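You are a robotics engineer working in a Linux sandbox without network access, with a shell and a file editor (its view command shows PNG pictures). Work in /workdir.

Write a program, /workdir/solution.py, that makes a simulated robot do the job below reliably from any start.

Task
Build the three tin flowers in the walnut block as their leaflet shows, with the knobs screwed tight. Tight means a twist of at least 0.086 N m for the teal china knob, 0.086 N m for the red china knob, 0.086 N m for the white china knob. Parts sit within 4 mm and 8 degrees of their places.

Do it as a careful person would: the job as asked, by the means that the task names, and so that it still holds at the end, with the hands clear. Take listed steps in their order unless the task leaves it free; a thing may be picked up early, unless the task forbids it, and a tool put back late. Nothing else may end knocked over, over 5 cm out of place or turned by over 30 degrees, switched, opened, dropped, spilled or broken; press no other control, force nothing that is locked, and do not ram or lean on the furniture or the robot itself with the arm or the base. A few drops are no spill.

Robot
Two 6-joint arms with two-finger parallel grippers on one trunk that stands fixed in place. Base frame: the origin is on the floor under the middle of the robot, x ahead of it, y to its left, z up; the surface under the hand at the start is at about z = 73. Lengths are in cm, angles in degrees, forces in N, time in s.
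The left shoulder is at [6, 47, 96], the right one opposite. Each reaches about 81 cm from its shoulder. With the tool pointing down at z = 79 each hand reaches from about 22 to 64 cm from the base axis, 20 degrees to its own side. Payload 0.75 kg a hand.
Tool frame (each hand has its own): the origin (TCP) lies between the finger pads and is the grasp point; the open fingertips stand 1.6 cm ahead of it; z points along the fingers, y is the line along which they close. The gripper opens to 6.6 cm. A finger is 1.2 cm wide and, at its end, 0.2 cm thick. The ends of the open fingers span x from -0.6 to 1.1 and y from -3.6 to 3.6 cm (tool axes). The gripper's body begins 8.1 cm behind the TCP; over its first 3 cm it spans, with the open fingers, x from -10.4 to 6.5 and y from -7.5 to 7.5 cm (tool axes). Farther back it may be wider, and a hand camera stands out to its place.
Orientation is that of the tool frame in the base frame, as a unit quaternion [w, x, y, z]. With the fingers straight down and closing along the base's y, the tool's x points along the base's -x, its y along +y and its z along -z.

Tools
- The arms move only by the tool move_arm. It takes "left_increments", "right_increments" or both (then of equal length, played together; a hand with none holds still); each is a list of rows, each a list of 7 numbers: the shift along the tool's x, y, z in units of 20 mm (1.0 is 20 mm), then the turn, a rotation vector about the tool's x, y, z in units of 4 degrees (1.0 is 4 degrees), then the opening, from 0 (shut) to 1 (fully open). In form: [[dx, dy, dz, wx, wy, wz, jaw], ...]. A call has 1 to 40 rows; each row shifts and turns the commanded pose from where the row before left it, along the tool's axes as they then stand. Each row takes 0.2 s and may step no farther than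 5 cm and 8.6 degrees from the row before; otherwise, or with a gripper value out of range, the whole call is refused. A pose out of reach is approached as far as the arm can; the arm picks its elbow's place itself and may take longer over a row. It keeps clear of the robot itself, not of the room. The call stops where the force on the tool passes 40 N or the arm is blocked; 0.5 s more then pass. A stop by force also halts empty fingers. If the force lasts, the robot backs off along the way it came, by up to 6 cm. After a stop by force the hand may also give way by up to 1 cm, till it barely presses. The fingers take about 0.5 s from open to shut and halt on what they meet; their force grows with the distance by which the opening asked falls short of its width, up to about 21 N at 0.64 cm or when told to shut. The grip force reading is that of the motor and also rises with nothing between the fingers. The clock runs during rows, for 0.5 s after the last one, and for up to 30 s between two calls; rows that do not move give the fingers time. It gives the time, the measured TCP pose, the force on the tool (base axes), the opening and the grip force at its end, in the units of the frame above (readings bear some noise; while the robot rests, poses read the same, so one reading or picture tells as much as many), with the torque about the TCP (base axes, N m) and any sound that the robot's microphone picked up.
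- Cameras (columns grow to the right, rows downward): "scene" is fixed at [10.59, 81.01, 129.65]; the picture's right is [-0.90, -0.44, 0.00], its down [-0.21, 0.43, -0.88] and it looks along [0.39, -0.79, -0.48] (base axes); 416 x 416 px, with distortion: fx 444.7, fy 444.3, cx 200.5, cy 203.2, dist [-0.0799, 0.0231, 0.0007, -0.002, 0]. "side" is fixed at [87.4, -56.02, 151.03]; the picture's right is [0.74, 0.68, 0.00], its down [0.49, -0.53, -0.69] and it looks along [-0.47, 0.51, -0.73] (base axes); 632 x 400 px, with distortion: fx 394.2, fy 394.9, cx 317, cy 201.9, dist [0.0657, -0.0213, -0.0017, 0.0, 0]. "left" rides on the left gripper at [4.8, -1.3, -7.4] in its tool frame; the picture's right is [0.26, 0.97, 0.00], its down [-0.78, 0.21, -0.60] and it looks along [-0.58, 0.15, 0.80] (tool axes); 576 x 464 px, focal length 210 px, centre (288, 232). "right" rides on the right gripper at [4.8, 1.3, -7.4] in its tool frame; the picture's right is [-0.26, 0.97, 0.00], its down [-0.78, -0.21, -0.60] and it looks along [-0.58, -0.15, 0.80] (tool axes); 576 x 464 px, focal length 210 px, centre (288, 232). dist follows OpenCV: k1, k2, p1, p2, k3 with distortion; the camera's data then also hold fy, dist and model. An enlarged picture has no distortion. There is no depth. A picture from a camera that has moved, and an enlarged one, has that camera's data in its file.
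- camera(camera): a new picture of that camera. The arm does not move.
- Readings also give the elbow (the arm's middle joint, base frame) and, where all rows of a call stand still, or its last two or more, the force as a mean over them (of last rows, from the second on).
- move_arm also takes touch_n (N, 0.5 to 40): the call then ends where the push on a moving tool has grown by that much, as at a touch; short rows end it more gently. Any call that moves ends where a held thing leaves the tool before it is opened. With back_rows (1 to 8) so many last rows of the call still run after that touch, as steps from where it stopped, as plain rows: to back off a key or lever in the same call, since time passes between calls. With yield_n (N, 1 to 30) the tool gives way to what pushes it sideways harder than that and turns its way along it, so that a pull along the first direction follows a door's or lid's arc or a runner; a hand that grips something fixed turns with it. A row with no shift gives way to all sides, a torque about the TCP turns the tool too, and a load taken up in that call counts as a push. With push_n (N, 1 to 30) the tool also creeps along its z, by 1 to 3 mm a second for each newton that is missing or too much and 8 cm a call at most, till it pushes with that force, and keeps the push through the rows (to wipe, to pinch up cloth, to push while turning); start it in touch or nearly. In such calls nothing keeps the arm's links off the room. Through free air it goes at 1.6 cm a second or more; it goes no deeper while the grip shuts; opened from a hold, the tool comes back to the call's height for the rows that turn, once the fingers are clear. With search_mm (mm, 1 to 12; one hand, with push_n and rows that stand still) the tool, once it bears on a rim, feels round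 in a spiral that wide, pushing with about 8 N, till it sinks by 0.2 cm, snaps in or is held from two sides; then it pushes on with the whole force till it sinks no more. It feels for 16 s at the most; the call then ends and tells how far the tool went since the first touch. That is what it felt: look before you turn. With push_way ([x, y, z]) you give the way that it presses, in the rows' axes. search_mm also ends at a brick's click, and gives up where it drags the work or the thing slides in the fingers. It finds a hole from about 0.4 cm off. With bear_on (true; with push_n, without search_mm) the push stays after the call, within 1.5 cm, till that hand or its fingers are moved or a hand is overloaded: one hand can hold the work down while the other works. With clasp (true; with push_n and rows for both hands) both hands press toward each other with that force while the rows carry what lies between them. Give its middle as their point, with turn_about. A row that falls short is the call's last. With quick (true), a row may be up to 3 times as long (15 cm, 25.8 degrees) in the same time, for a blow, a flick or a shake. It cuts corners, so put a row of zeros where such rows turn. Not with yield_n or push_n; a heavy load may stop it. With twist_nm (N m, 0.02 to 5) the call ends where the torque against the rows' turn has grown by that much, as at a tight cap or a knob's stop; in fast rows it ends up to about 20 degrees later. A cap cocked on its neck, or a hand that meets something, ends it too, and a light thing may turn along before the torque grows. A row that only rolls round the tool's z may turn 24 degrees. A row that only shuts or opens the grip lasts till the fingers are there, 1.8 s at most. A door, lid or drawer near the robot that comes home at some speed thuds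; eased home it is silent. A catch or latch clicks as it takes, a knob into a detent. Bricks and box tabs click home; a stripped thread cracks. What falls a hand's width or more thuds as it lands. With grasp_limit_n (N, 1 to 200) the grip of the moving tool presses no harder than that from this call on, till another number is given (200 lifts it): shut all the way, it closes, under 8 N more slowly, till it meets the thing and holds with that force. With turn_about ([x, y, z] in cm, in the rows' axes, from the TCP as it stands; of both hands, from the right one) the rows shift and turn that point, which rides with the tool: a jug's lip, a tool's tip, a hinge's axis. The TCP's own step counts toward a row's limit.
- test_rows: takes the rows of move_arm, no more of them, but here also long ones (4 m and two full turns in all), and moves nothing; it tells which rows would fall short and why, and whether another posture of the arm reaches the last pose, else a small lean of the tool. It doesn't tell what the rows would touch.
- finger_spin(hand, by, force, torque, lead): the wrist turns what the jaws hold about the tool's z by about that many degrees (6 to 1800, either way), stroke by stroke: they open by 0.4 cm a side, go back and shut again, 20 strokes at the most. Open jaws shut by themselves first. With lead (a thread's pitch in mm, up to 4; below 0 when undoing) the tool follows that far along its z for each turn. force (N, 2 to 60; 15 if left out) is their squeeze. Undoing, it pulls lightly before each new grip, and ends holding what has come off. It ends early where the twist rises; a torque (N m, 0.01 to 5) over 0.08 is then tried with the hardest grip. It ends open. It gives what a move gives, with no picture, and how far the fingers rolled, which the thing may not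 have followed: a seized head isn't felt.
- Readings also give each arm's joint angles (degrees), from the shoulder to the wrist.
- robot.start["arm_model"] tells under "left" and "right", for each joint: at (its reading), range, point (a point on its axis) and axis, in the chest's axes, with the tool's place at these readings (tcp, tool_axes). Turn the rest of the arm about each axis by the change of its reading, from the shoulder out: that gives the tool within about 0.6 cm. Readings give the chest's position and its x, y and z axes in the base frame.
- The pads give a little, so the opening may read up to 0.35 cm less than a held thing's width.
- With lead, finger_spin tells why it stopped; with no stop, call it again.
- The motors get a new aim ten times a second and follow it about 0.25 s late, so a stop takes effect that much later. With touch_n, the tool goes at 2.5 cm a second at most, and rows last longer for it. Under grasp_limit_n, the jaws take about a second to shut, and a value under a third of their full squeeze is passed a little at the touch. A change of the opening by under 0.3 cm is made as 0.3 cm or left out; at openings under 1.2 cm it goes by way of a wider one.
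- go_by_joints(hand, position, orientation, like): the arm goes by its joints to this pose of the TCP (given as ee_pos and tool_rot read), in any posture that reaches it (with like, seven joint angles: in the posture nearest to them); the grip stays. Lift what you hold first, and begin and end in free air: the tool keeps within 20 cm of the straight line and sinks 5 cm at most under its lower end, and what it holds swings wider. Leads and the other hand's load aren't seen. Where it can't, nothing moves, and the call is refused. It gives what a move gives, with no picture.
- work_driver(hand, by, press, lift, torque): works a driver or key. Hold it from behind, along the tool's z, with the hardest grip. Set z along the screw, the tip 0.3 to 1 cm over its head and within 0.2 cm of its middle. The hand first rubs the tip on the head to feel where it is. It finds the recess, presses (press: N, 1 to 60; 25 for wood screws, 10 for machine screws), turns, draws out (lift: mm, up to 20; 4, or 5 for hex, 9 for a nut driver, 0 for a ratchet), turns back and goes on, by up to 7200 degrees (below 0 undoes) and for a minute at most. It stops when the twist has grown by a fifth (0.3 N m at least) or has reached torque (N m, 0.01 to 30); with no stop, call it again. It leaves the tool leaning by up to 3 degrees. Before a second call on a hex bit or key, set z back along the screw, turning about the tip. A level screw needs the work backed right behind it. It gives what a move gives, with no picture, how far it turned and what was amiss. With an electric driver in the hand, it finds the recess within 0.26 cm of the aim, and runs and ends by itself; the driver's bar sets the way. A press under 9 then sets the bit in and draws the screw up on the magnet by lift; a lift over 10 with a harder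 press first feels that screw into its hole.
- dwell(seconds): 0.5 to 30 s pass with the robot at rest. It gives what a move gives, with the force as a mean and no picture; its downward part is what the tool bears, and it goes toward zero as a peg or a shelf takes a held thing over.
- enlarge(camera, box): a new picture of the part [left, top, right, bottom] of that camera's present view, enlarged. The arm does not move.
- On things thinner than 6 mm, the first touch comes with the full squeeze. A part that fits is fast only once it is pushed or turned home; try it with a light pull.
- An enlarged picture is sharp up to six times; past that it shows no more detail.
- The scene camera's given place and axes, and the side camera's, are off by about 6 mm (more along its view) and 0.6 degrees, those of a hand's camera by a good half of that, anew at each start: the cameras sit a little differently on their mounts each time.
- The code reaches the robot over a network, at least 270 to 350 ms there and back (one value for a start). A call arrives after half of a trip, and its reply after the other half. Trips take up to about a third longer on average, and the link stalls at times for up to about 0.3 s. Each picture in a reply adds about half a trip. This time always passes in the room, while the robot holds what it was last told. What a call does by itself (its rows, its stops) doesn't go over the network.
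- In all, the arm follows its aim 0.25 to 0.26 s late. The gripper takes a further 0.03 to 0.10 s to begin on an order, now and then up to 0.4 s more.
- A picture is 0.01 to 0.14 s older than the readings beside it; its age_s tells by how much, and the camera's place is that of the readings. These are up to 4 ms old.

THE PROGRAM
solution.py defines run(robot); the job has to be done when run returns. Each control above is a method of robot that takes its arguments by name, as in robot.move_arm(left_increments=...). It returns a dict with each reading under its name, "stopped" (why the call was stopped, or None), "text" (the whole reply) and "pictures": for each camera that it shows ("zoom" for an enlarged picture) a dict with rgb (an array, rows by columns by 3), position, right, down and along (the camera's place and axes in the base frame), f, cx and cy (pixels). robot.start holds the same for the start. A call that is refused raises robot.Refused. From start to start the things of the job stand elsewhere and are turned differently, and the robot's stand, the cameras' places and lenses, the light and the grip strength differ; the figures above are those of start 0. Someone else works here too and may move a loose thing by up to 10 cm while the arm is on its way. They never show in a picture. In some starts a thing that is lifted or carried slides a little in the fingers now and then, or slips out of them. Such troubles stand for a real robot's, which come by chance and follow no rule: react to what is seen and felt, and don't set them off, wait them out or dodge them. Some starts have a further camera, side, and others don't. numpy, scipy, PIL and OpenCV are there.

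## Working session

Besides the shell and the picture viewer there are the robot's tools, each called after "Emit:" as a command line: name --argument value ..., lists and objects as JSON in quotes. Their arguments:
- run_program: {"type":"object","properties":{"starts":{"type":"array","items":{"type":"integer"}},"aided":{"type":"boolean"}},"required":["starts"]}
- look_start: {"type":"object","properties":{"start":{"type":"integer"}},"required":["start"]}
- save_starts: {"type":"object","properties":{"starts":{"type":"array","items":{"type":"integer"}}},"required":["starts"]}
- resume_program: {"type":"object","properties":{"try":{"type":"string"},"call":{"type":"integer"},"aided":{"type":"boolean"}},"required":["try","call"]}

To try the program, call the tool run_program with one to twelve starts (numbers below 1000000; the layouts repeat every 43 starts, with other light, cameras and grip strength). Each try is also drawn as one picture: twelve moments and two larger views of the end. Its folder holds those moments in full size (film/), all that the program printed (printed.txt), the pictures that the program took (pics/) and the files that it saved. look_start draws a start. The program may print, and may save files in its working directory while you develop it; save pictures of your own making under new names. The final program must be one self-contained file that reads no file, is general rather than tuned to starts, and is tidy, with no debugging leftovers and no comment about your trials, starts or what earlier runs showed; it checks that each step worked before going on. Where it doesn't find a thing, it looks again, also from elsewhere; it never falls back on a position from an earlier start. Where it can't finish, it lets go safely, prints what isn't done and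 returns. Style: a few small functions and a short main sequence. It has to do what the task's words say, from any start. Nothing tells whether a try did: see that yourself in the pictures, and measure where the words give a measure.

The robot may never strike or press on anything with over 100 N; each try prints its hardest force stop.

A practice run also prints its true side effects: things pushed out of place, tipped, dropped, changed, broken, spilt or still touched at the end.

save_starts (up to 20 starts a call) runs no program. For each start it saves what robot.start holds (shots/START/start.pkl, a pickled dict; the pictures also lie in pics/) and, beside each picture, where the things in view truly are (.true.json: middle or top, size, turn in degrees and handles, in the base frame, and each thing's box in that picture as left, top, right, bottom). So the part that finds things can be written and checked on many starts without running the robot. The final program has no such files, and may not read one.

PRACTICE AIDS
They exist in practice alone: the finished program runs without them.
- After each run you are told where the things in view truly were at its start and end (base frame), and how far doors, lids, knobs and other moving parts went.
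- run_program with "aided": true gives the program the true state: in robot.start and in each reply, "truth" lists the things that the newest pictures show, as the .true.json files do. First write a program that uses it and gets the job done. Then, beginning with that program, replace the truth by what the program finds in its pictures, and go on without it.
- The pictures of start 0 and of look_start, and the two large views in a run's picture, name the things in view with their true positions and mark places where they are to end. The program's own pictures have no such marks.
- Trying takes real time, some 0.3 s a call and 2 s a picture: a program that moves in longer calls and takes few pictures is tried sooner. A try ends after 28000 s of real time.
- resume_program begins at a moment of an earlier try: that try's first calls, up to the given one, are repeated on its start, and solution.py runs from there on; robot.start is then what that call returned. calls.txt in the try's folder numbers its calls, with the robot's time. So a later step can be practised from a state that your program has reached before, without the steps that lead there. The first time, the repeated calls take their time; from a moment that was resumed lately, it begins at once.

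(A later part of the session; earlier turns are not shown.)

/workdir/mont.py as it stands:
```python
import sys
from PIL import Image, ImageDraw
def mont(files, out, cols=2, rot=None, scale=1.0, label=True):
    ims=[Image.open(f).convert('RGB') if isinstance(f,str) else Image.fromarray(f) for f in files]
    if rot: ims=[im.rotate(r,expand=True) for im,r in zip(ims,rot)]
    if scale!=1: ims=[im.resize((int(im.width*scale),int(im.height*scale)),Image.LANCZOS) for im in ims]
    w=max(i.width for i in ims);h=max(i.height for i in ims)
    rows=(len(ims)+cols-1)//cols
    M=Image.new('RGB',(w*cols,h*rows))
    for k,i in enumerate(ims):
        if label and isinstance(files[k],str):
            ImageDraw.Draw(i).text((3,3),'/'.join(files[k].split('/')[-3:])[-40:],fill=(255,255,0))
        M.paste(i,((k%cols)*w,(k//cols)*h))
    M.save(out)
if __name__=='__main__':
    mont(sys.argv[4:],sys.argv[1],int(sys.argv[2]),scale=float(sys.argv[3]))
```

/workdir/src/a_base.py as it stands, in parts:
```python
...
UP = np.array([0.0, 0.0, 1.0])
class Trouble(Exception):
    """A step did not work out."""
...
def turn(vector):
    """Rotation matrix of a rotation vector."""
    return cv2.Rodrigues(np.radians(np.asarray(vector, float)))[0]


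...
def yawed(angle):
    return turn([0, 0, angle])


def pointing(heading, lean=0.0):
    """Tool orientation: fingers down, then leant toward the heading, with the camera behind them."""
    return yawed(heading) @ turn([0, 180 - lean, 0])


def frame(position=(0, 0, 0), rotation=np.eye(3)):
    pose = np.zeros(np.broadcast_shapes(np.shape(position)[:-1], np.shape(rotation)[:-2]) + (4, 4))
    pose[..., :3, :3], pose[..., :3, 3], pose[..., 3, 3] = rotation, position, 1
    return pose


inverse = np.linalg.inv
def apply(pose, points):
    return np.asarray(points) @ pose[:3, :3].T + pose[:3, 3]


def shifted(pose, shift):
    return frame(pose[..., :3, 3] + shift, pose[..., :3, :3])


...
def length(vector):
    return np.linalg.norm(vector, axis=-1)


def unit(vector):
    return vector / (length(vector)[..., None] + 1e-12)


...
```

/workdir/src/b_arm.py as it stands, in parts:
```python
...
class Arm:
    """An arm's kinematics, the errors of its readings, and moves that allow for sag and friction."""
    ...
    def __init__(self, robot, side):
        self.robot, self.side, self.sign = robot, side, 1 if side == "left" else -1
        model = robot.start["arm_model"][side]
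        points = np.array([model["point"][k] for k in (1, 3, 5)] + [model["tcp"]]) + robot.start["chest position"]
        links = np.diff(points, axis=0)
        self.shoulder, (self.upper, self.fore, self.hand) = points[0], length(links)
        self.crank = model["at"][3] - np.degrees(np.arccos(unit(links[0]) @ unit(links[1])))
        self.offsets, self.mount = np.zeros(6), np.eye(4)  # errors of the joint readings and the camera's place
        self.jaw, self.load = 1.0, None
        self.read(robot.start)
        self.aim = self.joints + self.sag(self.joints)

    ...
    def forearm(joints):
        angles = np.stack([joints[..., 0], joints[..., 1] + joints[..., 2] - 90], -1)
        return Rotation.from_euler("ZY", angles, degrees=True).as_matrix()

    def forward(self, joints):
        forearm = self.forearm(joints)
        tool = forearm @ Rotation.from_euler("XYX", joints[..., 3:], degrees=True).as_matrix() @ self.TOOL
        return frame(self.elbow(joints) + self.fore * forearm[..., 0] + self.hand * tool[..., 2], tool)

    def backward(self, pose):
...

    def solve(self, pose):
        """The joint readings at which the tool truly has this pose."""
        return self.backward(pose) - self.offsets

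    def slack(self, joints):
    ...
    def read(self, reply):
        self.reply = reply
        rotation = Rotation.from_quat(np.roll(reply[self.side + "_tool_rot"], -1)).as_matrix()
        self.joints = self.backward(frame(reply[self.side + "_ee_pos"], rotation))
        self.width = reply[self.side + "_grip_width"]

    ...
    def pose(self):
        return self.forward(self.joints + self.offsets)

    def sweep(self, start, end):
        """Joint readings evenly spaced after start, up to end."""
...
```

View /workdir/tmp/a.png

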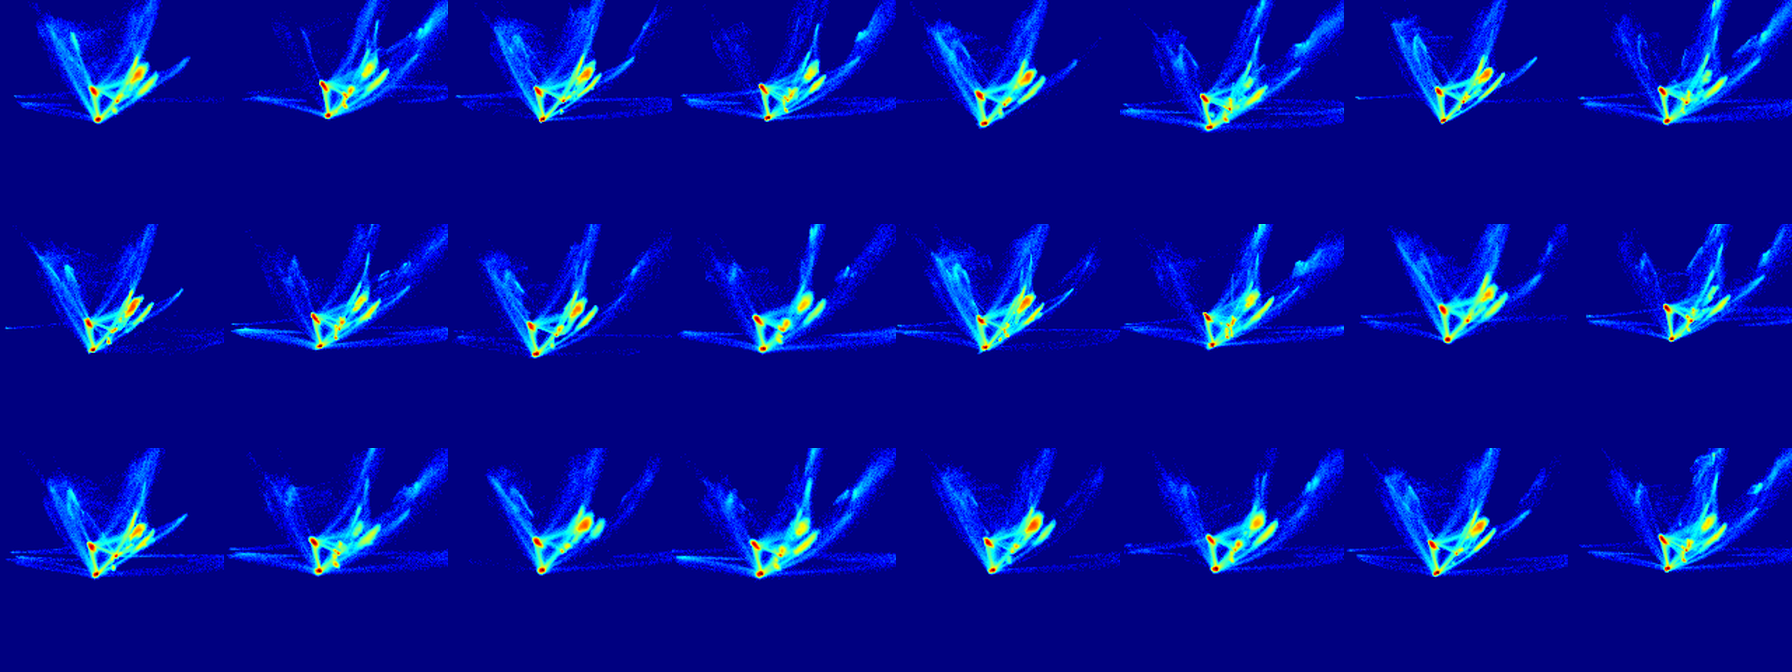

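```bash
cd /workdir && cat > src/d_view.py <<'E'


# ---------------------------------------------------------------- pictures

def hue_of(rgb):
    """Log ratios of blue and of red to green: these stay the same in light and shade."""
    logs = np.log(np.maximum(rgb, 0) + 4)
    return logs[..., [2, 0]] - logs[..., [1]]


def mat_hue(pictures):
    """The mat is the bluest large thing in sight; its hue gives a camera's colour cast."""
    rgb = np.concatenate([cv2.resize(picture, None, fx=0.25, fy=0.25, interpolation=cv2.INTER_AREA).reshape(-1, 3)
                          for picture in pictures]).astype(float)
    hues = hue_of(rgb[rgb.min(1) > 80])
    blueness = hues[:, 0] - hues[:, 1]
    centre = np.median(hues[blueness > np.percentile(blueness, 92)], 0)
    for _ in range(5):
        centre = hues[length(hues - centre) < 0.04].mean(0)
    return centre


class View:
    """A picture from a hand camera, with the state of the arm when it was taken."""

    def __init__(self, arm, picture):
        self.arm, self.joints, self.width, self.rgb = arm, arm.joints, arm.width, picture["rgb"]
        self.focal, self.centre = picture["f"], np.array([picture["cx"], picture["cy"]]) - 0.5
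        self.size = np.array(self.rgb.shape[1::-1])
        axes = Rotation.from_matrix(np.transpose([picture[name] for name in ("right", "down", "along")])).as_matrix()
        self.in_tool = inverse(arm.forward(arm.joints)) @ frame(picture["position"], axes)
        self.place()

    def place(self):
        """Work out the true poses with the arm's present calibration, and mask the fingers."""
        self.tool = self.arm.forward(self.joints + self.arm.offsets)
        self.pose = self.tool @ self.in_tool @ self.arm.mount
        self.fingers = self.cover([apply(self.tool, piece) for piece in finger_pieces(self.width)])

    def project(self, points):
        local = (points - self.pose[:3, 3]) @ self.pose[:3, :3]
        return local[..., :2] / np.maximum(local[..., 2:], 0.5) * self.focal + self.centre

    def cover(self, pieces):
        """Mask of the pixels that these convex pieces cover."""
        mask = np.zeros(self.rgb.shape[:2], np.uint8)
        for piece in pieces:
            corners = np.clip(self.project(piece), -3e4, 3e4) * 16
            cv2.fillConvexPoly(mask, cv2.convexHull(corners.astype(np.int32)), 1, shift=4)
        return mask

    def shows(self, pixels):
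        inside = np.all((pixels > 1) & (pixels < self.size - 2), -1)
        return inside & (sample(self.fingers, pixels, cv2.INTER_NEAREST) == 0)

    def hue(self, rgb):
        return hue_of(rgb) - self.arm.cast


def sample(image, pixels, how=cv2.INTER_LINEAR):
    if not pixels.size:
        return np.zeros(pixels.shape[:-1] + image.shape[2:], image.dtype)
    grid = np.clip(pixels, -9, 3e4).astype(np.float32).reshape(len(pixels), -1, 2)
    values = cv2.remap(image, grid, None, how, borderMode=cv2.BORDER_REPLICATE)
    return values.reshape(pixels.shape[:-1] + image.shape[2:])


def is_mat(hue, rgb):
    return (length(hue) < 0.07) & (rgb[..., 2] > 60)


def is_table(hue, rgb):
    return (length(hue - TABLE_HUE) < 0.09) & (rgb[..., 1] > 50)


def refine(residuals, values, prior, spread, noise, rounds=3):
    """Robust least squares, with each value held near its prior by its spread."""
    values = np.array(values, float)
    for _ in range(rounds):
        errors = residuals(values) / noise
        slopes = np.array([(residuals(values + step) / noise - errors) * 1e3 for step in np.diag(spread) * 1e-3])
        start, change = (values - prior) / spread, np.zeros(len(values))
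        for _ in range(4):
            weighted = slopes / (1 + (errors + change @ slopes) ** 2 / 4)
            change = -np.linalg.solve(weighted @ slopes.T + np.eye(len(values)), weighted @ errors + start)
        values += change * spread
    return values
E
cat > src/c_shapes.py <<'E'


# ---------------------------------------------------------------- what the things look like

TABLE_Z, MAT_Z = 73.0, 74.2
MAT_SIDES = np.array([16.45, 37.0, 16.45, 37.0])  # from the mat's middle: ahead, left, back, right
TABLE_SIDES = np.array([60.6, 49.3, 21.4, 69.6])
TABLE_HUE = np.array([-0.205, -0.04])  # hues are counted from the mat's


def finger_pieces(width):
    """Each finger as convex pieces in the tool frame."""
    sections = [(1.6, -0.6, 0.6, 0, 0.2), (-3.4, -1.4, 2.6, 0.55, 2.0), (-4.6, -1.6, 3.5, 0.7, 2.3), (-5.8, -1.6, 3.4, 0.8, 2.3), (-7, -1.2, 2.2, 0.8, 2.3)]
    rings = [[(x, width / 2 + y, z) for x in (x0, x1) for y in (y0, y1)] for z, x0, x1, y0, y1 in sections]
    return [np.array(a + b) * [1, side, 1] for a, b in zip(rings, rings[1:]) for side in (1, -1)]
E
cat > src/e_calib.py <<'E'


# ---------------------------------------------------------------- calibration on the edges of mat and table

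def borders(layout):
    """Points along the edges of the mat (first half) and of the table, and their outward directions."""
    ways = np.repeat([[1, 0, 0], [0, 1, 0], [-1, 0, 0], [0, -1, 0]], 50, axis=0)
    share = np.tile(np.linspace(0.01, 0.99, 50), 4)
    points = []
    for sides, height in ((MAT_SIDES, MAT_Z), (layout[3:], TABLE_Z)):
        out, before, after = (np.repeat(np.roll(sides, shift), 50) for shift in (0, 1, -1))
        along = share * (before + after) - before
        points.append(ways * out[:, None] + np.cross(UP, ways) * along[:, None] + height * UP)
    mat = frame([*layout[:2], 0], yawed(layout[2]))
    return apply(mat, np.concatenate(points)), np.tile(ways @ mat[:3, :3].T, (2, 1))


def match_borders(view, layout, reach):
    """Search across the expected edges; gives the matched points' numbers, and the lines they are seen on."""
    points, ways = borders(layout)
    pixels = view.project(points)
    numbers = np.flatnonzero(view.shows(pixels) & ((points - view.pose[:3, 3]) @ view.pose[:3, 2] > 5)
                             & ((np.arange(len(points)) < len(points) / 2) | (reach < 12)))
    points, ways, pixels = points[numbers], ways[numbers], pixels[numbers]
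    normals = unit(view.project(points + np.cross(UP, ways) * 0.01) - pixels)[:, ::-1] * [1, -1]
    normals *= np.sign(np.sum(normals * (view.project(points + ways * 0.01) - pixels), 1))[:, None]
    steps = np.arange(-reach - 8, reach + 8.1, 0.5)
    lines = pixels[:, None] + normals[:, None] * steps[:, None]
    rgb = ndimage.gaussian_filter1d(sample(view.rgb.astype(np.float32), lines), 1.5, axis=1)
    hue, seen = view.hue(rgb), view.shows(lines)
    mat, table = is_mat(hue, rgb) & seen, is_table(hue, rgb) & seen
    on_mat = (numbers < 200)[:, None]
    inner, outer = np.where(on_mat, mat, table), np.where(on_mat, table, seen & ~table & ~mat)
    fits = np.roll(inner, 5, 1) & np.roll(inner, 12, 1) & np.roll(outer, -15, 1) & (np.abs(steps) <= reach)
    change = np.gradient(rgb, axis=1)
    strength = np.where(on_mat, -change[..., 2], length(change))
    best, rows = (strength * fits).argmax(1).clip(1, len(steps) - 2), np.arange(len(numbers))
    before, peak, after = (strength[rows, best + shift] for shift in (-1, 0, 1))
    found = fits[rows, best] & (peak > 1.5) & (peak >= np.maximum(before, after))
    offsets = steps[best] + 0.25 * (before - after) / (before - 2 * peak + after - 1e-9)
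    return numbers[found], normals[found], (np.sum(pixels * normals, 1) + offsets)[found]


def calibrate(arms, views):
    """Fit the arms' joint offsets, the cameras' mounts and the mat's place to the pictures; gives the mat's pose."""
    prior = np.r_[np.zeros(24), 44, -2, 0, TABLE_SIDES]
    spread = np.r_[np.tile([1, 1, 1.5, 3, 3, 3, 0.3, 0.3, 0.3, 0.35, 0.35, 0.35], 2), 6, 8, 1.5, 1, 1, 1, 1]

    def adopt(values):
        for arm, own in zip(arms, values[:24].reshape(2, 12)):
            arm.offsets, arm.mount = own[:6], frame(own[6:9], turn(own[9:]))
            mine = [view for view in views if view.arm is arm]
            for view, tool in zip(mine, arm.forward(np.array([view.joints for view in mine]) + arm.offsets)):
                view.pose = tool @ view.in_tool @ arm.mount

    def residuals(values):
        adopt(values)
        points = borders(values[24:])[0]
        return np.concatenate([np.sum(view.project(points[numbers]) * normals, 1) - places
                               for view, (numbers, normals, places) in zip(views, matches)])

    values = prior
    for reach in (70, 50, 30, 16, 10, 5, 3):
        adopt(values)
        for view in views:
            view.place()
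        matches = [match_borders(view, values[24:], reach) for view in views]
        values = refine(residuals, values, prior, spread, np.array(reach / 6), rounds=2)
    errors = residuals(values)
    calibrate.info = values, errors, matches
    if len(errors) < 300 or np.median(np.abs(errors)) > 0.6:
        raise Trouble("the hand cameras could not be calibrated on the mat")
    for view in views:
        view.place()
    return frame([*values[24:26], MAT_Z], yawed(values[26]))
E
cat > tmp/off.py <<'E'
import sys,glob,pickle,json,time; sys.path.insert(0,'/workdir')
from mont import mont
for f in sorted(glob.glob('/workdir/src/[a-y]_*.py')): exec(compile(open(f).read(),f,'exec'))
np.set_printoptions(precision=2,suppress=True,linewidth=220,floatmode='fixed',sign=' ')
class Fake: pass
def load(run):
    D=pickle.load(open(run+'/survey.pkl','rb'));R=Fake();R.start=D['start']
    arms=[Arm(R,'left'),Arm(R,'right')];views=[]
    for e in D['log']:
        a=arms[e['side']=='right'];a.read(e['r']);views.append(View(a,e['pic']))
    for a in arms: a.cast=mat_hue([v.rgb for v in views if v.arm is a])
    return arms,views
def truth(run):
    s=int(run.split('start')[1])%43
    return json.load(open(f'/workdir/shots/{s}/pics/000_scene.true.json'))['things']
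def outline(im,mask,col=(255,0,0)):
    cs,_=cv2.findContours(mask.astype('u1'),cv2.RETR_LIST,cv2.CHAIN_APPROX_NONE);cv2.drawContours(im,cs,-1,col,1);return im
E
cat > tmp/t2.py <<'E'
exec(open('/workdir/tmp/off.py').read())
ims=[]
for run in sorted(glob.glob('runs/010*')):
    arms,views=load(run);t=time.time()
    try: mat=calibrate(arms,views)
    except Trouble: print('TROUBLE')
    v,e,m=calibrate.info
    tall=[t for t in truth(run) if t['name']=='tall stem'][0]
    print(run[9:],'%.1fs'%(time.time()-t),len(e),np.median(np.abs(e)).round(2),v[24:],apply(inverse(mat),tall['centre'])[:2]);print('  L',v[:12]);print('  R',v[12:24])
    for k in(1,10):
        im=outline(views[k].rgb.copy(),views[k].fingers);P=borders(v[24:])[0]
        for p in views[k].project(P[m[k][0]]): cv2.circle(im,(int(p[0]+.5),int(p[1]+.5)),1,(255,255,0),-1)
        ims.append(im)
mont(ims[:6],'tmp/a.png',3)
for s in(2,3): C=pickle.load(open(f'runs/005_start{s}/fit.pkl','rb'))['C'];print(s,C[:6]*[-1,1,1,-1,1,-1],C[9:12],np.degrees(C[6:9]));print(' ',C[12:18],C[21:],np.degrees(C[18:21]))
E
python3 tmp/t2.py
```

```text
start0 0.7s 2130 0.18 [43.56 -0.37 -0.61 60.21 49.40 21.37 69.30] [ 12.18  25.01]
  L [-1.43  0.32 -0.43  1.99  0.04 -1.32 -0.23  0.07  0.27 -0.21  0.40  0.45]
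  R [ 0.11 -0.10  0.22 -1.98  2.09  0.93  0.04  0.20  0.01  0.36  0.27  0.07]
start1 0.7s 2173 0.13 [43.78 -0.21 -0.87 60.40 49.38 21.40 69.44] [ 11.85  24.89]
  L [-1.57  0.33 -0.37  2.72 -1.21  0.61 -0.03 -0.09  0.34  0.17  0.17  0.15]
  R [-1.58 -0.09 -0.04  2.60  2.47 -0.83  0.06  0.20 -0.17  0.41 -0.02 -0.08]
start12 0.6s 2163 0.13 [38.72 -4.81  0.05 60.83 49.37 21.39 69.55] [ 12.30  24.30]
  L [-0.86  0.39 -0.79  2.97  2.18  0.49  0.21 -0.02  0.42 -0.06  0.19  0.17]
  R [-0.52 -0.19 -0.05  1.61  0.94  5.37  0.27 -0.33 -0.31  0.25 -0.10 -0.07]
start2 0.6s 2107 0.25 [38.68 -4.94  0.22 60.97 49.28 21.26 69.77] [ 12.12  24.60]
  L [ 0.39 -0.04 -0.29 -1.05  0.94 -2.17  0.37  0.09  0.57  0.06 -0.03 -0.06]
  R [-0.27 -0.31  0.24  0.43  0.74  5.02  0.05 -0.49 -0.08 -0.17 -0.29 -0.01]
start20 0.6s 2192 0.23 [43.38 -4.44  0.51 59.92 49.41 21.40 69.31] [ 12.84  23.83]
  L [-0.70  0.05  0.17  3.47  2.39  0.95 -0.40  0.06  0.09  0.38  0.40  0.28]
  R [ 0.72 -0.43  0.56 -0.19 -0.43  2.59  0.35  0.14  0.08 -0.45 -0.20 -0.32]
start22 0.7s 2295 0.26 [ 48.96   5.29   0.40  60.95  49.43  21.44  69.50] [ 12.20  24.13]
  L [ 1.89  0.05 -0.72 -4.08  2.12 -0.68  0.37 -0.41 -0.06 -0.07 -0.42 -0.07]
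  R [-0.36 -0.07 -0.30  1.70 -0.18 -1.80  0.02  0.08 -0.28 -0.16  0.19 -0.03]
start3 0.7s 2039 0.13 [ 44.00   0.13   0.06  60.67  49.39  21.38  69.33] [ 12.02  24.36]
  L [-1.12  0.08 -0.06  3.06  0.01  0.75 -0.41 -0.37 -0.19 -0.06 -0.14 -0.07]
  R [ 0.46  0.10 -0.32 -1.43  0.54  0.76 -0.22 -0.14 -0.18 -0.06 -0.03  0.03]
start4 0.7s 1882 0.17 [39.34 -0.41 -0.56 60.95 49.43 21.37 69.48] [ 11.41  25.02]
  L [-0.60 -0.26  0.11  0.01 -2.22 -1.43  0.05 -0.13 -0.14  0.18 -0.55 -0.52]
  R [-0.63 -0.06 -0.20 -0.02  1.00 -0.86 -0.13  0.38  0.04 -0.25  0.08 -0.07]
start5 0.7s 1978 0.1 [39.57  0.04 -0.04 60.69 49.39 21.37 69.45] [ 11.42  24.46]
  L [-0.46 -0.08 -0.08  1.27 -1.73  3.41  0.24  0.60 -0.60 -0.01 -0.02 -0.05]
  R [-0.31  0.01 -0.35  0.89 -0.92 -1.03 -0.02  0.29 -0.58  0.48  0.04  0.03]
start7 0.7s 2142 0.16 [43.88 -9.97  0.05 60.61 49.40 21.39 69.56] [ 12.14  24.46]
  L [ 0.46  0.10 -0.33 -1.13  1.07  0.31  0.18  0.02  0.72 -0.04 -0.09 -0.12]
  R [ 0.38  0.21 -0.28 -1.05  0.22 -1.30  0.26 -0.08  0.26  0.03 -0.07 -0.04]
start8 0.7s 2166 0.3 [ 48.17 -10.59  -0.70  61.35  49.65  20.65  69.24] [ 12.03  24.84]
  L [-0.02 -0.00 -0.24 -1.02 -0.37 -2.71  0.19  0.06  0.32  0.14 -0.20 -0.22]
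  R [-0.84  0.05  0.03  1.11  0.58 -2.96 -0.12 -0.04 -0.26  0.26 -0.13 -0.03]
start9 0.7s 2250 0.14 [ 44.28   0.50   0.51  60.40  49.39  21.40  69.51] [ 11.93  23.89]
  L [-0.75  0.30 -0.34  3.82  0.66 -1.02  0.18 -0.14  0.44 -0.36  0.24 -0.11]
  R [-0.11 -0.46  0.43  2.10 -2.58 -1.88  0.31 -0.07  0.18 -0.21 -0.11 -0.13]
2 [ 0.30 -0.31  0.16 -1.10  0.68 -2.28] [ 0.28  0.18  0.59] [ 0.19  0.07 -0.00]
  [-0.26 -0.22  0.13  0.54  0.77  4.89] [-0.02 -0.48 -0.09] [-0.14 -0.23  0.05]
3 [-1.07  0.12 -0.15  3.04  0.06  0.83] [-0.38 -0.40 -0.18] [-0.09 -0.18 -0.10]
  [ 0.41  0.12 -0.38 -1.46  0.63  0.63] [-0.18 -0.16 -0.18] [-0.06 -0.17  0.09]
```

View /workdir/tmp/a.png

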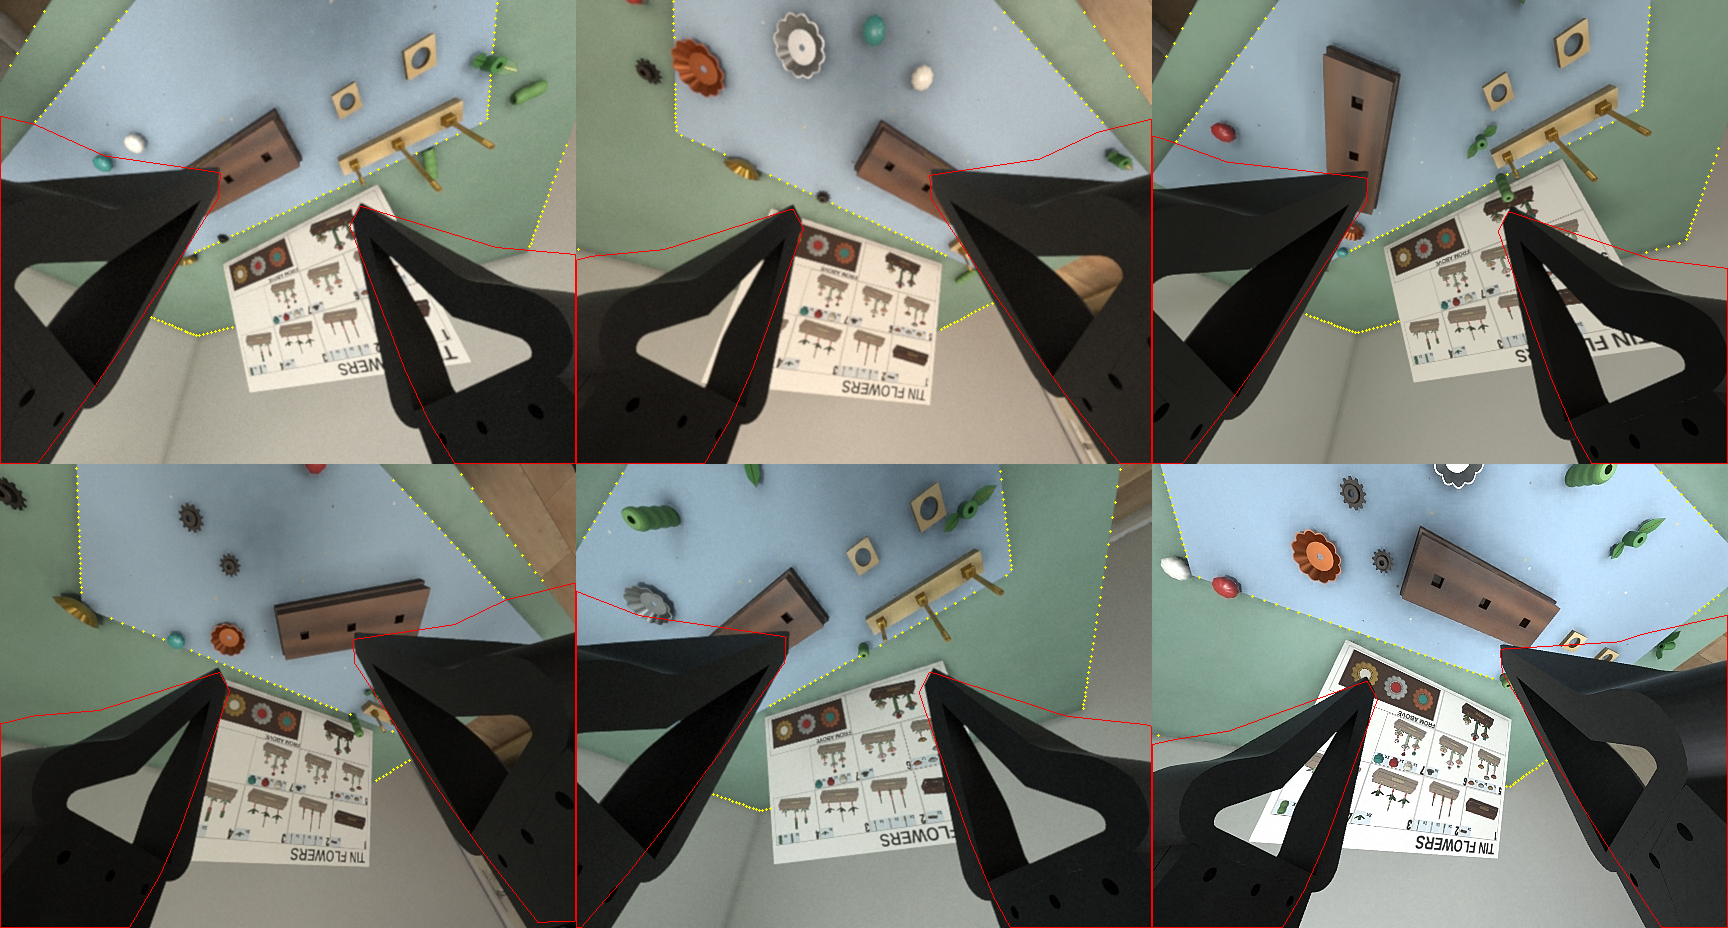

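```bash
cd /workdir && cat > tmp/t3.py <<'E'
exec(open('/workdir/tmp/off.py').read())
for run in sorted(glob.glob('runs/010*')):
    arms,views=load(run);mat=calibrate(arms,views);v0,e,matches=calibrate.info
    tall=[t for t in truth(run) if t['name']=='tall stem'][0]
    spread=np.r_[np.tile([1, 1, 1.5, 3, 3, 3, 0.3, 0.3, 0.3, 0.35, 0.35, 0.35], 2), 6, 8, 1.5, 1, 1, 1, 1];prior=np.r_[np.zeros(24), 44, -2, 0, TABLE_SIDES]
    f0=[v.focal for v in views];c0=[v.centre for v in views]
    print(run[9:])
    for name,n,sp in(('none',0,1),('tyaw',1,1),('focal',2,.01),('mat',2,.3),('base',6,.5),('grav',6,1),('gain',12,.01),('tz',1,.3)):
        def res(x):
            ex=x[32:];out=[]
            P=borders(x[24:31])[0];M=frame([x[24],x[25],0]);P[200:]=apply(M@frame((0,0,0),yawed(x[31]))@inverse(M),P[200:])
            if name=='mat': M=frame([x[24],x[25],0],yawed(x[26]));P[:200]=apply(M,apply(inverse(M),P[:200])*[1+ex[0]/16.45,1+ex[1]/37,1])
            if name=='tz': P[200:,2]+=ex[0]
            for v,f,(num,nor,pl) in zip(views,f0,matches):
                k=int(v.arm is arms[1]);own=x[12*k:12*k+12];q=v.joints+own[:6];a=v.arm
                if name=='grav':
                    T=a.forward(v.joints);r=length(T[:2,3]-a.shoulder[:2])
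                    q=q+np.array([0,ex[3*k]*r/45,0,ex[3*k+1]*T[:3,2]@np.cross(UP,a.forearm(v.joints)[:,0]),ex[3*k+2]*T[:3,2]@unit(np.r_[T[:2,3]-a.shoulder[:2],0]),0])
                if name=='gain': q=q+ex[6*k:6*k+6]*(v.joints-[0,10,85,0,80,0])
                v.pose=a.forward(q)@v.in_tool@frame(own[6:9],turn(own[9:]))
                if name=='base': v.pose=shifted(v.pose,ex[3*k:3*k+3])
                v.focal=f*(1+(ex[k] if name=='focal' else 0))
                out.append((v.project(P[num])*nor).sum(1)-pl)
            return np.concatenate(out)
        sp=np.r_[spread,1e-6 if name=='none' else 1,[sp]*n if name!='tyaw' else []];z=np.zeros(len(sp)-31)
        x=refine(res,np.r_[v0,z],np.r_[prior,z],sp,.3,4);e=res(x)
        print('   %-6s %.3f'%(name,np.median(np.abs(e))),apply(inverse(frame([x[24],x[25],0],yawed(x[26]))),tall['centre'])[:2],x[31:]*np.r_[1,[100 if name in('focal','gain') else 1]*(len(z)-1)])
E
python3 tmp/t3.py | head -64
```

```text
start0
   none   0.182 [ 12.18  25.01] [ 0.00]
   tyaw   0.183 [ 12.17  25.01] [ 0.03]
   focal  0.183 [ 12.17  25.00] [ 0.03 -0.11  0.11]
   mat    0.132 [ 12.02  25.01] [ 0.03  0.05  0.15]
   base   0.145 [ 12.18  24.82] [ 0.02 -0.16 -0.17 -0.06  0.16  0.17  0.06]
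   grav   0.174 [ 12.18  25.01] [ 0.03 -0.03  0.25  0.12 -0.10  0.00  0.05]
   gain   0.152 [ 12.01  25.04] [ 0.02 -0.47 -0.29 -0.18  0.38 -0.02 -0.04 -0.36 -0.26 -0.07  0.03  0.13 -0.04]
   tz     0.182 [ 12.17  25.01] [ 0.03 -0.01]
start1
   none   0.125 [ 11.85  24.89] [ 0.00]
   tyaw   0.125 [ 11.85  24.89] [ 0.00]
   focal  0.126 [ 11.85  24.89] [ 0.00  0.05 -0.05]
   mat    0.119 [ 11.80  24.89] [ 0.00  0.02  0.02]
   base   0.119 [ 12.02  24.49] [-0.00 -0.38 -0.02  0.09  0.37  0.04  0.06]
   grav   0.117 [ 11.83  24.89] [ 0.00  0.19  0.26 -0.07  0.00 -0.00  0.04]
   gain   0.111 [ 11.83  24.87] [ 0.01 -0.05  0.15 -0.11  0.22 -0.04  0.02 -0.09  0.02  0.00 -0.16 -0.18 -0.03]
   tz     0.127 [ 11.84  24.89] [ 0.00 -0.01]
start12
   none   0.122 [ 12.30  24.30] [ 0.00]
   tyaw   0.121 [ 12.29  24.30] [ 0.02]
   focal  0.120 [ 12.30  24.30] [ 0.02 -0.09 -0.13]
   mat    0.118 [ 12.31  24.30] [ 0.03  0.01 -0.06]
   base   0.111 [ 12.38  24.12] [ 0.02 -0.13  0.08 -0.18  0.17 -0.04  0.10]
   grav   0.115 [ 12.34  24.27] [ 0.01  0.16 -0.44  0.21  0.01  0.06 -0.06]
   gain   0.118 [ 12.36  24.25] [ 0.02  0.20 -0.36 -0.25 -0.48 -0.21  0.01  0.08 -0.08  0.02  0.04 -0.00 -0.00]
   tz     0.121 [ 12.29  24.31] [ 0.02 -0.02]
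start2
   none   0.207 [ 12.13  24.59] [-0.00]
   tyaw   0.176 [ 12.22  24.58] [-0.50]
   focal  0.176 [ 12.22  24.58] [-0.51  0.13 -0.09]
   mat    0.125 [ 12.31  24.56] [-0.49 -0.01 -0.15]
   base   0.127 [ 12.27  24.60] [-0.49  0.06  0.17  0.00 -0.00 -0.17  0.11]
   grav   0.157 [ 12.25  24.59] [-0.50  0.10 -0.30 -0.03  0.32 -0.02 -0.16]
   gain   0.126 [ 12.41  24.53] [-0.50  0.55 -0.11 -0.07 -0.56 -0.18 -0.01  0.33  0.19 -0.05  0.09  0.18  0.04]
   tz     0.173 [ 12.23  24.57] [-0.50  0.02]
start20
   none   0.214 [ 12.82  23.84] [ 0.00]
   tyaw   0.215 [ 12.80  23.86] [ 0.07]
   focal  0.206 [ 12.79  23.86] [ 0.07  0.56  0.14]
   mat    0.191 [ 12.69  23.84] [ 0.05  0.03  0.15]
   base   0.158 [ 12.67  23.89] [ 0.04  0.03 -0.18  0.20 -0.03  0.17  0.19]
   grav   0.202 [ 12.75  23.87] [ 0.05  0.13  0.67 -0.07 -0.11  0.10 -0.05]
   gain   0.189 [ 12.60  23.86] [ 0.05 -0.63 -0.35 -0.42  0.81  0.37  0.01 -0.43 -0.08  0.12 -0.05  0.11 -0.08]
   tz     0.214 [ 12.78  23.87] [ 0.07 -0.05]
start22
   none   0.235 [ 12.24  24.12] [ 0.00]
   tyaw   0.234 [ 12.24  24.12] [ 0.00]
   focal  0.228 [ 12.27  24.11] [ 0.01 -0.58 -0.35]
   mat    0.138 [ 12.35  24.18] [ 0.02 -0.02 -0.28]
   base   0.145 [ 12.29  24.38] [ 0.02  0.17  0.34 -0.08 -0.19 -0.35 -0.04]
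   grav   0.203 [ 12.18  24.15] [ 0.01  0.20  0.02 -0.34  0.28 -0.02 -0.15]
   gain   0.178 [ 12.54  24.32] [ 0.02  0.54  0.35 -0.06 -0.29 -0.07  0.02  0.95  0.76  0.03 -0.42 -0.39  0.09]
   tz     0.235 [ 12.20  24.13] [ 0.01 -0.13]
start3
   none   0.131 [ 12.03  24.36] [ 0.00]
   tyaw   0.132 [ 12.02  24.36] [ 0.02]
   focal  0.132 [ 12.02  24.36] [ 0.02 -0.01 -0.12]
   mat    0.128 [ 11.95  24.36] [ 0.02  0.02  0.05]
   base   0.120 [ 12.01  24.29] [ 0.01 -0.06 -0.07  0.03  0.08  0.08 -0.05]
   grav   0.128 [ 12.03  24.35] [ 0.02  0.17  0.10  0.03 -0.14 -0.20  0.20]
   gain   0.120 [ 11.95  24.29] [ 0.02 -0.13  0.07 -0.07  0.15 -0.00  0.00 -0.29 -0.43 -0.09 -0.29 -0.20 -0.03]
   tz     0.132 [ 12.02  24.36] [ 0.02 -0.03]
start4
```

```bash
cd /workdir && cat > tmp/t3.py <<'E'
exec(open('/workdir/tmp/off.py').read())
for run in sorted(glob.glob('runs/010*')):
    arms,views=load(run);mat=calibrate(arms,views);v0,e,matches=calibrate.info
    tall=[t for t in truth(run) if t['name']=='tall stem'][0]
    spread=np.r_[np.tile([1, 1, 1.5, 3, 3, 3, 0.3, 0.3, 0.3, 0.35, 0.35, 0.35], 2), 6, 8, 1.5, 1, 1, 1, 1];prior=np.r_[np.zeros(24), 44, -2, 0, TABLE_SIDES]
    row=[];L0=[(a.upper,a.fore,a.hand) for a in arms]
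    for name,n,sp in(('base',0,1),('tilt',4,.5),('link',4,.3),('grav',6,1),('gain',12,.01),('mat',2,.2)):
        def res(x):
            ex=x[38:];out=[]
            P=borders(x[24:31])[0];M=frame([x[24],x[25],0]);P[200:]=apply(M@frame((0,0,0),yawed(x[31]))@inverse(M),P[200:])
            if name=='mat': M=frame([x[24],x[25],0],yawed(x[26]));P[:200]=apply(M,apply(inverse(M),P[:200])*[1+ex[0]/16.45,1+ex[1]/37,1])
            for v,(num,nor,pl) in zip(views,matches):
                k=int(v.arm is arms[1]);own=x[12*k:12*k+12];q=v.joints+own[:6];a=v.arm
                a.upper,a.fore=np.array(L0[k][:2])+(ex[2*k:2*k+2] if name=='link' else 0)
                if name=='grav':
                    T=a.forward(v.joints);r=length(T[:2,3]-a.shoulder[:2])
                    q=q+np.array([0,ex[3*k]*r/45,0,ex[3*k+1]*T[:3,2]@np.cross(UP,a.forearm(v.joints)[:,0]),ex[3*k+2]*T[:3,2]@unit(np.r_[T[:2,3]-a.shoulder[:2],0]),0])
                if name=='gain': q=q+ex[6*k:6*k+6]*(v.joints-[0,10,85,0,80,0])
                v.pose=a.forward(q)@v.in_tool@frame(own[6:9],turn(own[9:]))
                if name=='tilt': v.pose=frame(a.shoulder,turn([*ex[2*k:2*k+2],0]))@frame(-a.shoulder)@v.pose
                v.pose=shifted(v.pose,x[32+3*k:35+3*k])
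                out.append((v.project(P[num])*nor).sum(1)-pl)
            return np.concatenate(out)
        sp=np.r_[spread,1,[.3]*6,[sp]*n];z=np.zeros(len(sp)-31)
        x=refine(res,np.r_[v0,z],np.r_[prior,z],sp,.3,4);e=res(x)
        row.append('%s %.3f'%(name,np.sqrt(np.mean(np.minimum(e*e,.25)))))
        if name=='base': b=x[27:38]
        if name=='tilt': tl=x[38:]
        if name=='mat': tl=np.r_[tl,x[38:]]
    print(run[14:],*row,b,tl)
E
python3 tmp/t3.py
```

```text
0 base 0.225 tilt 0.208 link 0.218 grav 0.220 gain 0.215 mat 0.218 [60.26 49.40 21.40 69.33  0.02 -0.07 -0.17 -0.06  0.07  0.17  0.06] [ 0.15 -0.12 -0.14 -0.02  0.04  0.06]
1 base 0.202 tilt 0.183 link 0.191 grav 0.190 gain 0.187 mat 0.194 [60.41 49.37 21.40 69.45 -0.00 -0.17 -0.02  0.09  0.17  0.03  0.06] [ 0.18 -0.14  0.01  0.01  0.03  0.02]
12 base 0.211 tilt 0.196 link 0.210 grav 0.205 gain 0.206 mat 0.206 [60.77 49.36 21.38 69.55  0.02 -0.06  0.06 -0.18  0.08 -0.05  0.10] [ 0.27  0.52  0.12  0.16 -0.00 -0.14]
2 base 0.206 tilt 0.191 link 0.203 grav 0.202 gain 0.199 mat 0.204 [60.80 49.30 21.27 69.65 -0.49  0.02  0.17  0.00 -0.00 -0.17  0.11] [ 0.05  0.50 -0.03  0.06  0.00 -0.09]
20 base 0.254 tilt 0.187 link 0.249 grav 0.250 gain 0.235 mat 0.253 [60.11 49.44 21.42 69.39  0.04  0.01 -0.18  0.20 -0.01  0.17  0.19] [ 0.55 -0.41  0.05 -0.12  0.05  0.10]
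22 base 0.223 tilt 0.183 link 0.219 grav 0.219 gain 0.214 mat 0.204 [60.85 49.42 21.40 69.50  0.02  0.08  0.34 -0.08 -0.09 -0.35 -0.04] [-0.22  0.13  0.22  0.06  0.03 -0.08]
3 base 0.220 tilt 0.200 link 0.217 grav 0.207 gain 0.206 mat 0.214 [60.68 49.39 21.39 69.34  0.01 -0.03 -0.07  0.03  0.03  0.08 -0.05] [ 0.16 -0.00 -0.13  0.42  0.01 -0.09]
4 base 0.228 tilt 0.188 link 0.224 grav 0.220 gain 0.208 mat 0.223 [60.87 49.42 21.36 69.48  0.03 -0.07  0.12 -0.09  0.08 -0.11  0.06] [ 0.24  0.78  0.13  0.18 -0.01 -0.17]
5 base 0.193 tilt 0.187 link 0.188 grav 0.188 gain 0.184 mat 0.183 [60.66 49.39 21.38 69.45  0.03 -0.03 -0.04 -0.04  0.05  0.03  0.04] [ 0.03  0.10 -0.10  0.33  0.03 -0.03]
7 base 0.245 tilt 0.217 link 0.239 grav 0.240 gain 0.234 mat 0.245 [60.58 49.39 21.39 69.56  0.02  0.04  0.07  0.04 -0.04 -0.06  0.23] [-0.14  0.04 -0.12 -0.24  0.02  0.05]
8 base 0.222 tilt 0.214 link 0.220 grav 0.217 gain 0.214 mat 0.213 [61.47 49.65 20.63 69.28  0.60 -0.07  0.15 -0.06  0.06 -0.14  0.16] [-0.07  0.16  0.04 -0.01  0.03 -0.02]
9 base 0.218 tilt 0.198 link 0.210 grav 0.213 gain 0.205 mat 0.209 [60.41 49.38 21.40 69.54 -0.00 -0.02 -0.03 -0.00  0.03  0.02  0.15] [ 0.45  0.23  0.13 -0.17  0.04  0.03]
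```

```bash
cd /workdir && python3 - <<'E'
import re
p='src/b_arm.py';s=open(p).read()
s=s.replace("""        self.offsets, self.mount = np.zeros(6), np.eye(4)  # errors of the joint readings and the camera's place
""","""        self.offsets, self.base, self.mount = np.zeros(6), np.eye(4), np.eye(4)  # found by calibration
""")
s=s.replace('''    def solve(self, pose):
        """The joint readings at which the tool truly has this pose."""
        return self.backward(pose) - self.offsets
''','''    def tool(self, joints):
        """The tool's true pose at these joint readings."""
        return self.base @ self.forward(joints + self.offsets)

    def solve(self, pose):
        """The joint readings at which the tool truly has this pose."""
        return self.backward(inverse(self.base) @ pose) - self.offsets
''')
s=s.replace("return self.forward(self.joints + self.offsets)\n\n    def sweep","return self.tool(self.joints)\n\n    def sweep")
open(p,'w').write(s)
p='src/d_view.py';s=open(p).read()
s=s.replace("self.arm.forward(self.joints + self.arm.offsets)","self.arm.tool(self.joints)")
open(p,'w').write(s)
p='src/c_shapes.py';s=open(p).read()
s=s.replace("[60.6, 49.3, 21.4, 69.6]","[60.6, 49.4, 21.4, 69.5]")
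open(p,'w').write(s)
p='src/e_calib.py';s=open(p).read()
a=s.index('def borders');b=s.index('def match_borders')
s=s[:a]+'''def borders(layout):
    """Points along the edges of the mat (first half) and of the table, and their outward directions."""
    ways = np.repeat([[1, 0, 0], [0, 1, 0], [-1, 0, 0], [0, -1, 0]], 50, axis=0)
    share = np.tile(np.linspace(0.01, 0.99, 50), 4)
    points, outward = [], []
    for sides, height, yaw in ((MAT_SIDES, MAT_Z, layout[2]), (layout[4:], TABLE_Z, layout[2] + layout[3])):
        out, before, after = (np.repeat(np.roll(sides, shift), 50) for shift in (0, 1, -1))
        along = share * (before + after) - before
        pose = frame([*layout[:2], height], yawed(yaw))
        points.append(apply(pose, ways * out[:, None] + np.cross(UP, ways) * along[:, None]))
        outward.append(ways @ pose[:3, :3].T)
    return np.concatenate(points), np.concatenate(outward)


'''+s[b:]
a=s.index('def calibrate')
s=s[:a]+'''def calibrate(arms, views):
    """Fit each arm's joint offsets, base and camera mount, and the mat's place, to the pictures; gives the mat's pose."""
    per_arm = [1, 0.4, 0.5, 3, 3, 3] + [0.2] * 3 + [0.4] * 2 + [0.35] * 3 + [0.25] * 3
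    prior = np.r_[np.zeros(34), 44, -2, 0, 0, TABLE_SIDES]
    spread = np.r_[per_arm, per_arm, 6, 8, 1.5, 1, 0.7, 0.7, 0.7, 0.7]

    def adopt(values):
        for arm, own in zip(arms, values[:34].reshape(2, 17)):
            arm.offsets, arm.mount = own[:6], frame(own[11:14], turn(own[14:]))
            arm.base = frame(arm.shoulder + own[6:9], turn([*own[9:11], 0])) @ frame(-arm.shoulder)
            mine = [view for view in views if view.arm is arm]
            for view, tool in zip(mine, arm.tool(np.array([view.joints for view in mine]))):
                view.pose = tool @ view.in_tool @ arm.mount

    def residuals(values):
        adopt(values)
        points = borders(values[34:])[0]
        return np.concatenate([np.sum(view.project(points[numbers]) * normals, 1) - places
                               for view, (numbers, normals, places) in zip(views, matches)])

    values = prior
    for reach in (70, 50, 30, 16, 10, 5, 3):
        matches = [match_borders(view, values[34:], reach) for view in views]
        values = refine(residuals, values, prior, spread, reach / 6, rounds=2)
        errors = residuals(values)
        for view in views:
            view.place()
    calibrate.info = values, errors, matches, residuals, spread
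    if len(errors) < 300 or np.median(np.abs(errors)) > 0.6:
        raise Trouble("the hand cameras could not be calibrated on the mat")
    return frame([*values[34:36], MAT_Z], yawed(values[36]))
'''
open(p,'w').write(s)
E
cat > tmp/t2.py <<'E'
exec(open('/workdir/tmp/off.py').read())
for run in sorted(glob.glob(sys.argv[1]+'*')):
    arms,views=load(run);t=time.time();mat=calibrate(arms,views);v,e,m,res,sp=calibrate.info
    tall=[t for t in truth(run) if t['name']=='tall stem'][0]
    qs=[a.solve(frame([40,a.sign*y,80],pointing(-a.sign*30))) for a in arms for y in(4,30)]
    def out(x):
        r=res(x);M=inverse(frame([*x[34:36],MAT_Z],yawed(x[36])));o=[]
        for k,q in enumerate(qs):
            a=arms[k//2];T=M@a.tool(q);vw=views[9*(k//2)];C=vw.in_tool@a.mount
            o+=[*T[:3,3],*np.degrees(T[:2,2]),*(inverse(C)[:2,3]*C[2,3]/inverse(C)[2,3])]
        return r,np.array(o)
    r0,o0=out(v);J=[out(v+d) for d in np.diag(sp)*1e-3];Jr=np.array([(j[0]-r0)*1e3 for j in J]);Jo=np.array([(j[1]-o0)*1e3 for j in J])
    cov=np.linalg.inv(Jr@Jr.T/.6**2+np.eye(len(v)));sd=np.sqrt(np.diag(Jo.T@cov@Jo))
    print(run[14:],len(e),np.median(np.abs(e)).round(2),apply(inverse(mat),tall['centre'])[:2],'sd',sd.reshape(4,-1).max(0),v[6:11],v[23:28])
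E
python3 tmp/t2.py runs/010
cat > tmp/t4.py <<'E'
exec(open('/workdir/tmp/off.py').read())
arms,views=load('runs/010_start3');calibrate(arms,views)
D=pickle.load(open('runs/006_start3/log.pkl','rb'));ims=[]
def line(im,v,a,b,col):
    p=v.project(np.array([a,b]))*2*16+8;cv2.line(im,tuple(p[0].astype(int)),tuple(p[1].astype(int)),col,1,cv2.LINE_AA,4)
for i,n in((3,'grip1'),(3,'tip1'),(4,'grip2'),(4,'tip2')):
    e=D['log'][i]
    for a in arms: a.read(e['r'])
    v=View(arms[0],e['pics'][n]);T=arms[1].pose
    im=cv2.resize((255*(v.rgb/255.)**.55).astype('u1'),None,fx=2,fy=2);ax=0 if i==3 else 1
    print(apply(inverse(T),v.pose[:3,3]),arms[1].width)
    E=np.eye(3)[ax]
    for k in range(-11,9): line(im,v,apply(T,E*k+UP*2),apply(T,E*k-UP*14),(255,0,0) if k==0 else (255,200,0) if k%5==0 else (0,140,255))
    for k in range(-14,3): line(im,v,apply(T,-E*11+UP*k),apply(T,E*8+UP*k),(255,0,0) if k==0 else (255,200,0) if k%5==0 else (0,140,255))
    ims.append(im)
mont(ims,'tmp/a.png',2,scale=.85)
E
python3 tmp/t4.py
```

```text
0 2142 0.12 [ 12.15  24.96] sd [ 0.02  0.02  0.03  0.04  0.03  0.01  0.02] [-0.04 -0.19 -0.11  0.15 -0.11] [ 0.04  0.19  0.05 -0.14 -0.02]
1 2184 0.1 [ 11.90  24.77] sd [ 0.02  0.02  0.03  0.04  0.03  0.01  0.02] [-0.08 -0.04  0.04  0.20 -0.11] [ 0.08  0.04  0.05  0.01 -0.00]
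12 2161 0.11 [ 12.47  24.11] sd [ 0.03  0.02  0.03  0.04  0.03  0.01  0.02] [-0.02  0.01 -0.17  0.24  0.50] [ 0.03 -0.00  0.14  0.13  0.15]
2 2115 0.11 [ 12.38  24.51] sd [ 0.03  0.02  0.03  0.04  0.03  0.01  0.02] [ 0.01  0.13  0.02  0.02  0.47] [-0.00 -0.12  0.12 -0.03  0.05]
20 2220 0.1 [ 12.74  23.75] sd [ 0.03  0.02  0.03  0.04  0.03  0.01  0.02] [ 0.01 -0.15  0.04  0.56 -0.41] [-0.01  0.16  0.16  0.07 -0.14]
22 2274 0.1 [ 12.31  24.22] sd [ 0.03  0.02  0.04  0.04  0.03  0.01  0.02] [ 0.04  0.37  0.01 -0.23  0.12] [-0.04 -0.38  0.08  0.21  0.08]
3 2041 0.11 [ 12.05  24.38] sd [ 0.03  0.02  0.03  0.04  0.03  0.01  0.02] [-0.01 -0.11  0.00  0.16 -0.01] [ 0.02  0.11 -0.02 -0.11  0.40]
4 1877 0.1 [ 11.64  24.83] sd [ 0.03  0.02  0.03  0.05  0.03  0.02  0.02] [-0.02  0.05 -0.09  0.19  0.72] [ 0.03 -0.05  0.13  0.14  0.17]
5 1979 0.1 [ 11.46  24.50] sd [ 0.03  0.02  0.03  0.05  0.03  0.01  0.02] [-0.02 -0.06 -0.02  0.01  0.09] [ 0.02  0.06  0.08 -0.09  0.33]
7 2130 0.11 [ 12.14  24.49] sd [ 0.03  0.02  0.04  0.04  0.03  0.02  0.02] [ 0.02  0.06  0.09 -0.13  0.05] [-0.01 -0.06  0.15 -0.12 -0.24]
8 2192 0.12 [ 11.98  24.80] sd [ 0.03  0.02  0.04  0.04  0.03  0.01  0.02] [-0.03  0.15  0.04 -0.07  0.17] [ 0.03 -0.14  0.14  0.06 -0.02]
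9 2255 0.11 [ 12.02  23.68] sd [ 0.03  0.02  0.03  0.04  0.03  0.01  0.02] [-0.00 -0.05 -0.06  0.42  0.20] [ 0.01  0.05  0.12  0.14 -0.17]
[ 6.34  2.00 -6.59] 6.6
[ 6.33  1.99 -6.60] 6.6
[ 6.35  2.02 -6.60] 6.6
[ 6.35  2.02 -6.61] 6.6
```

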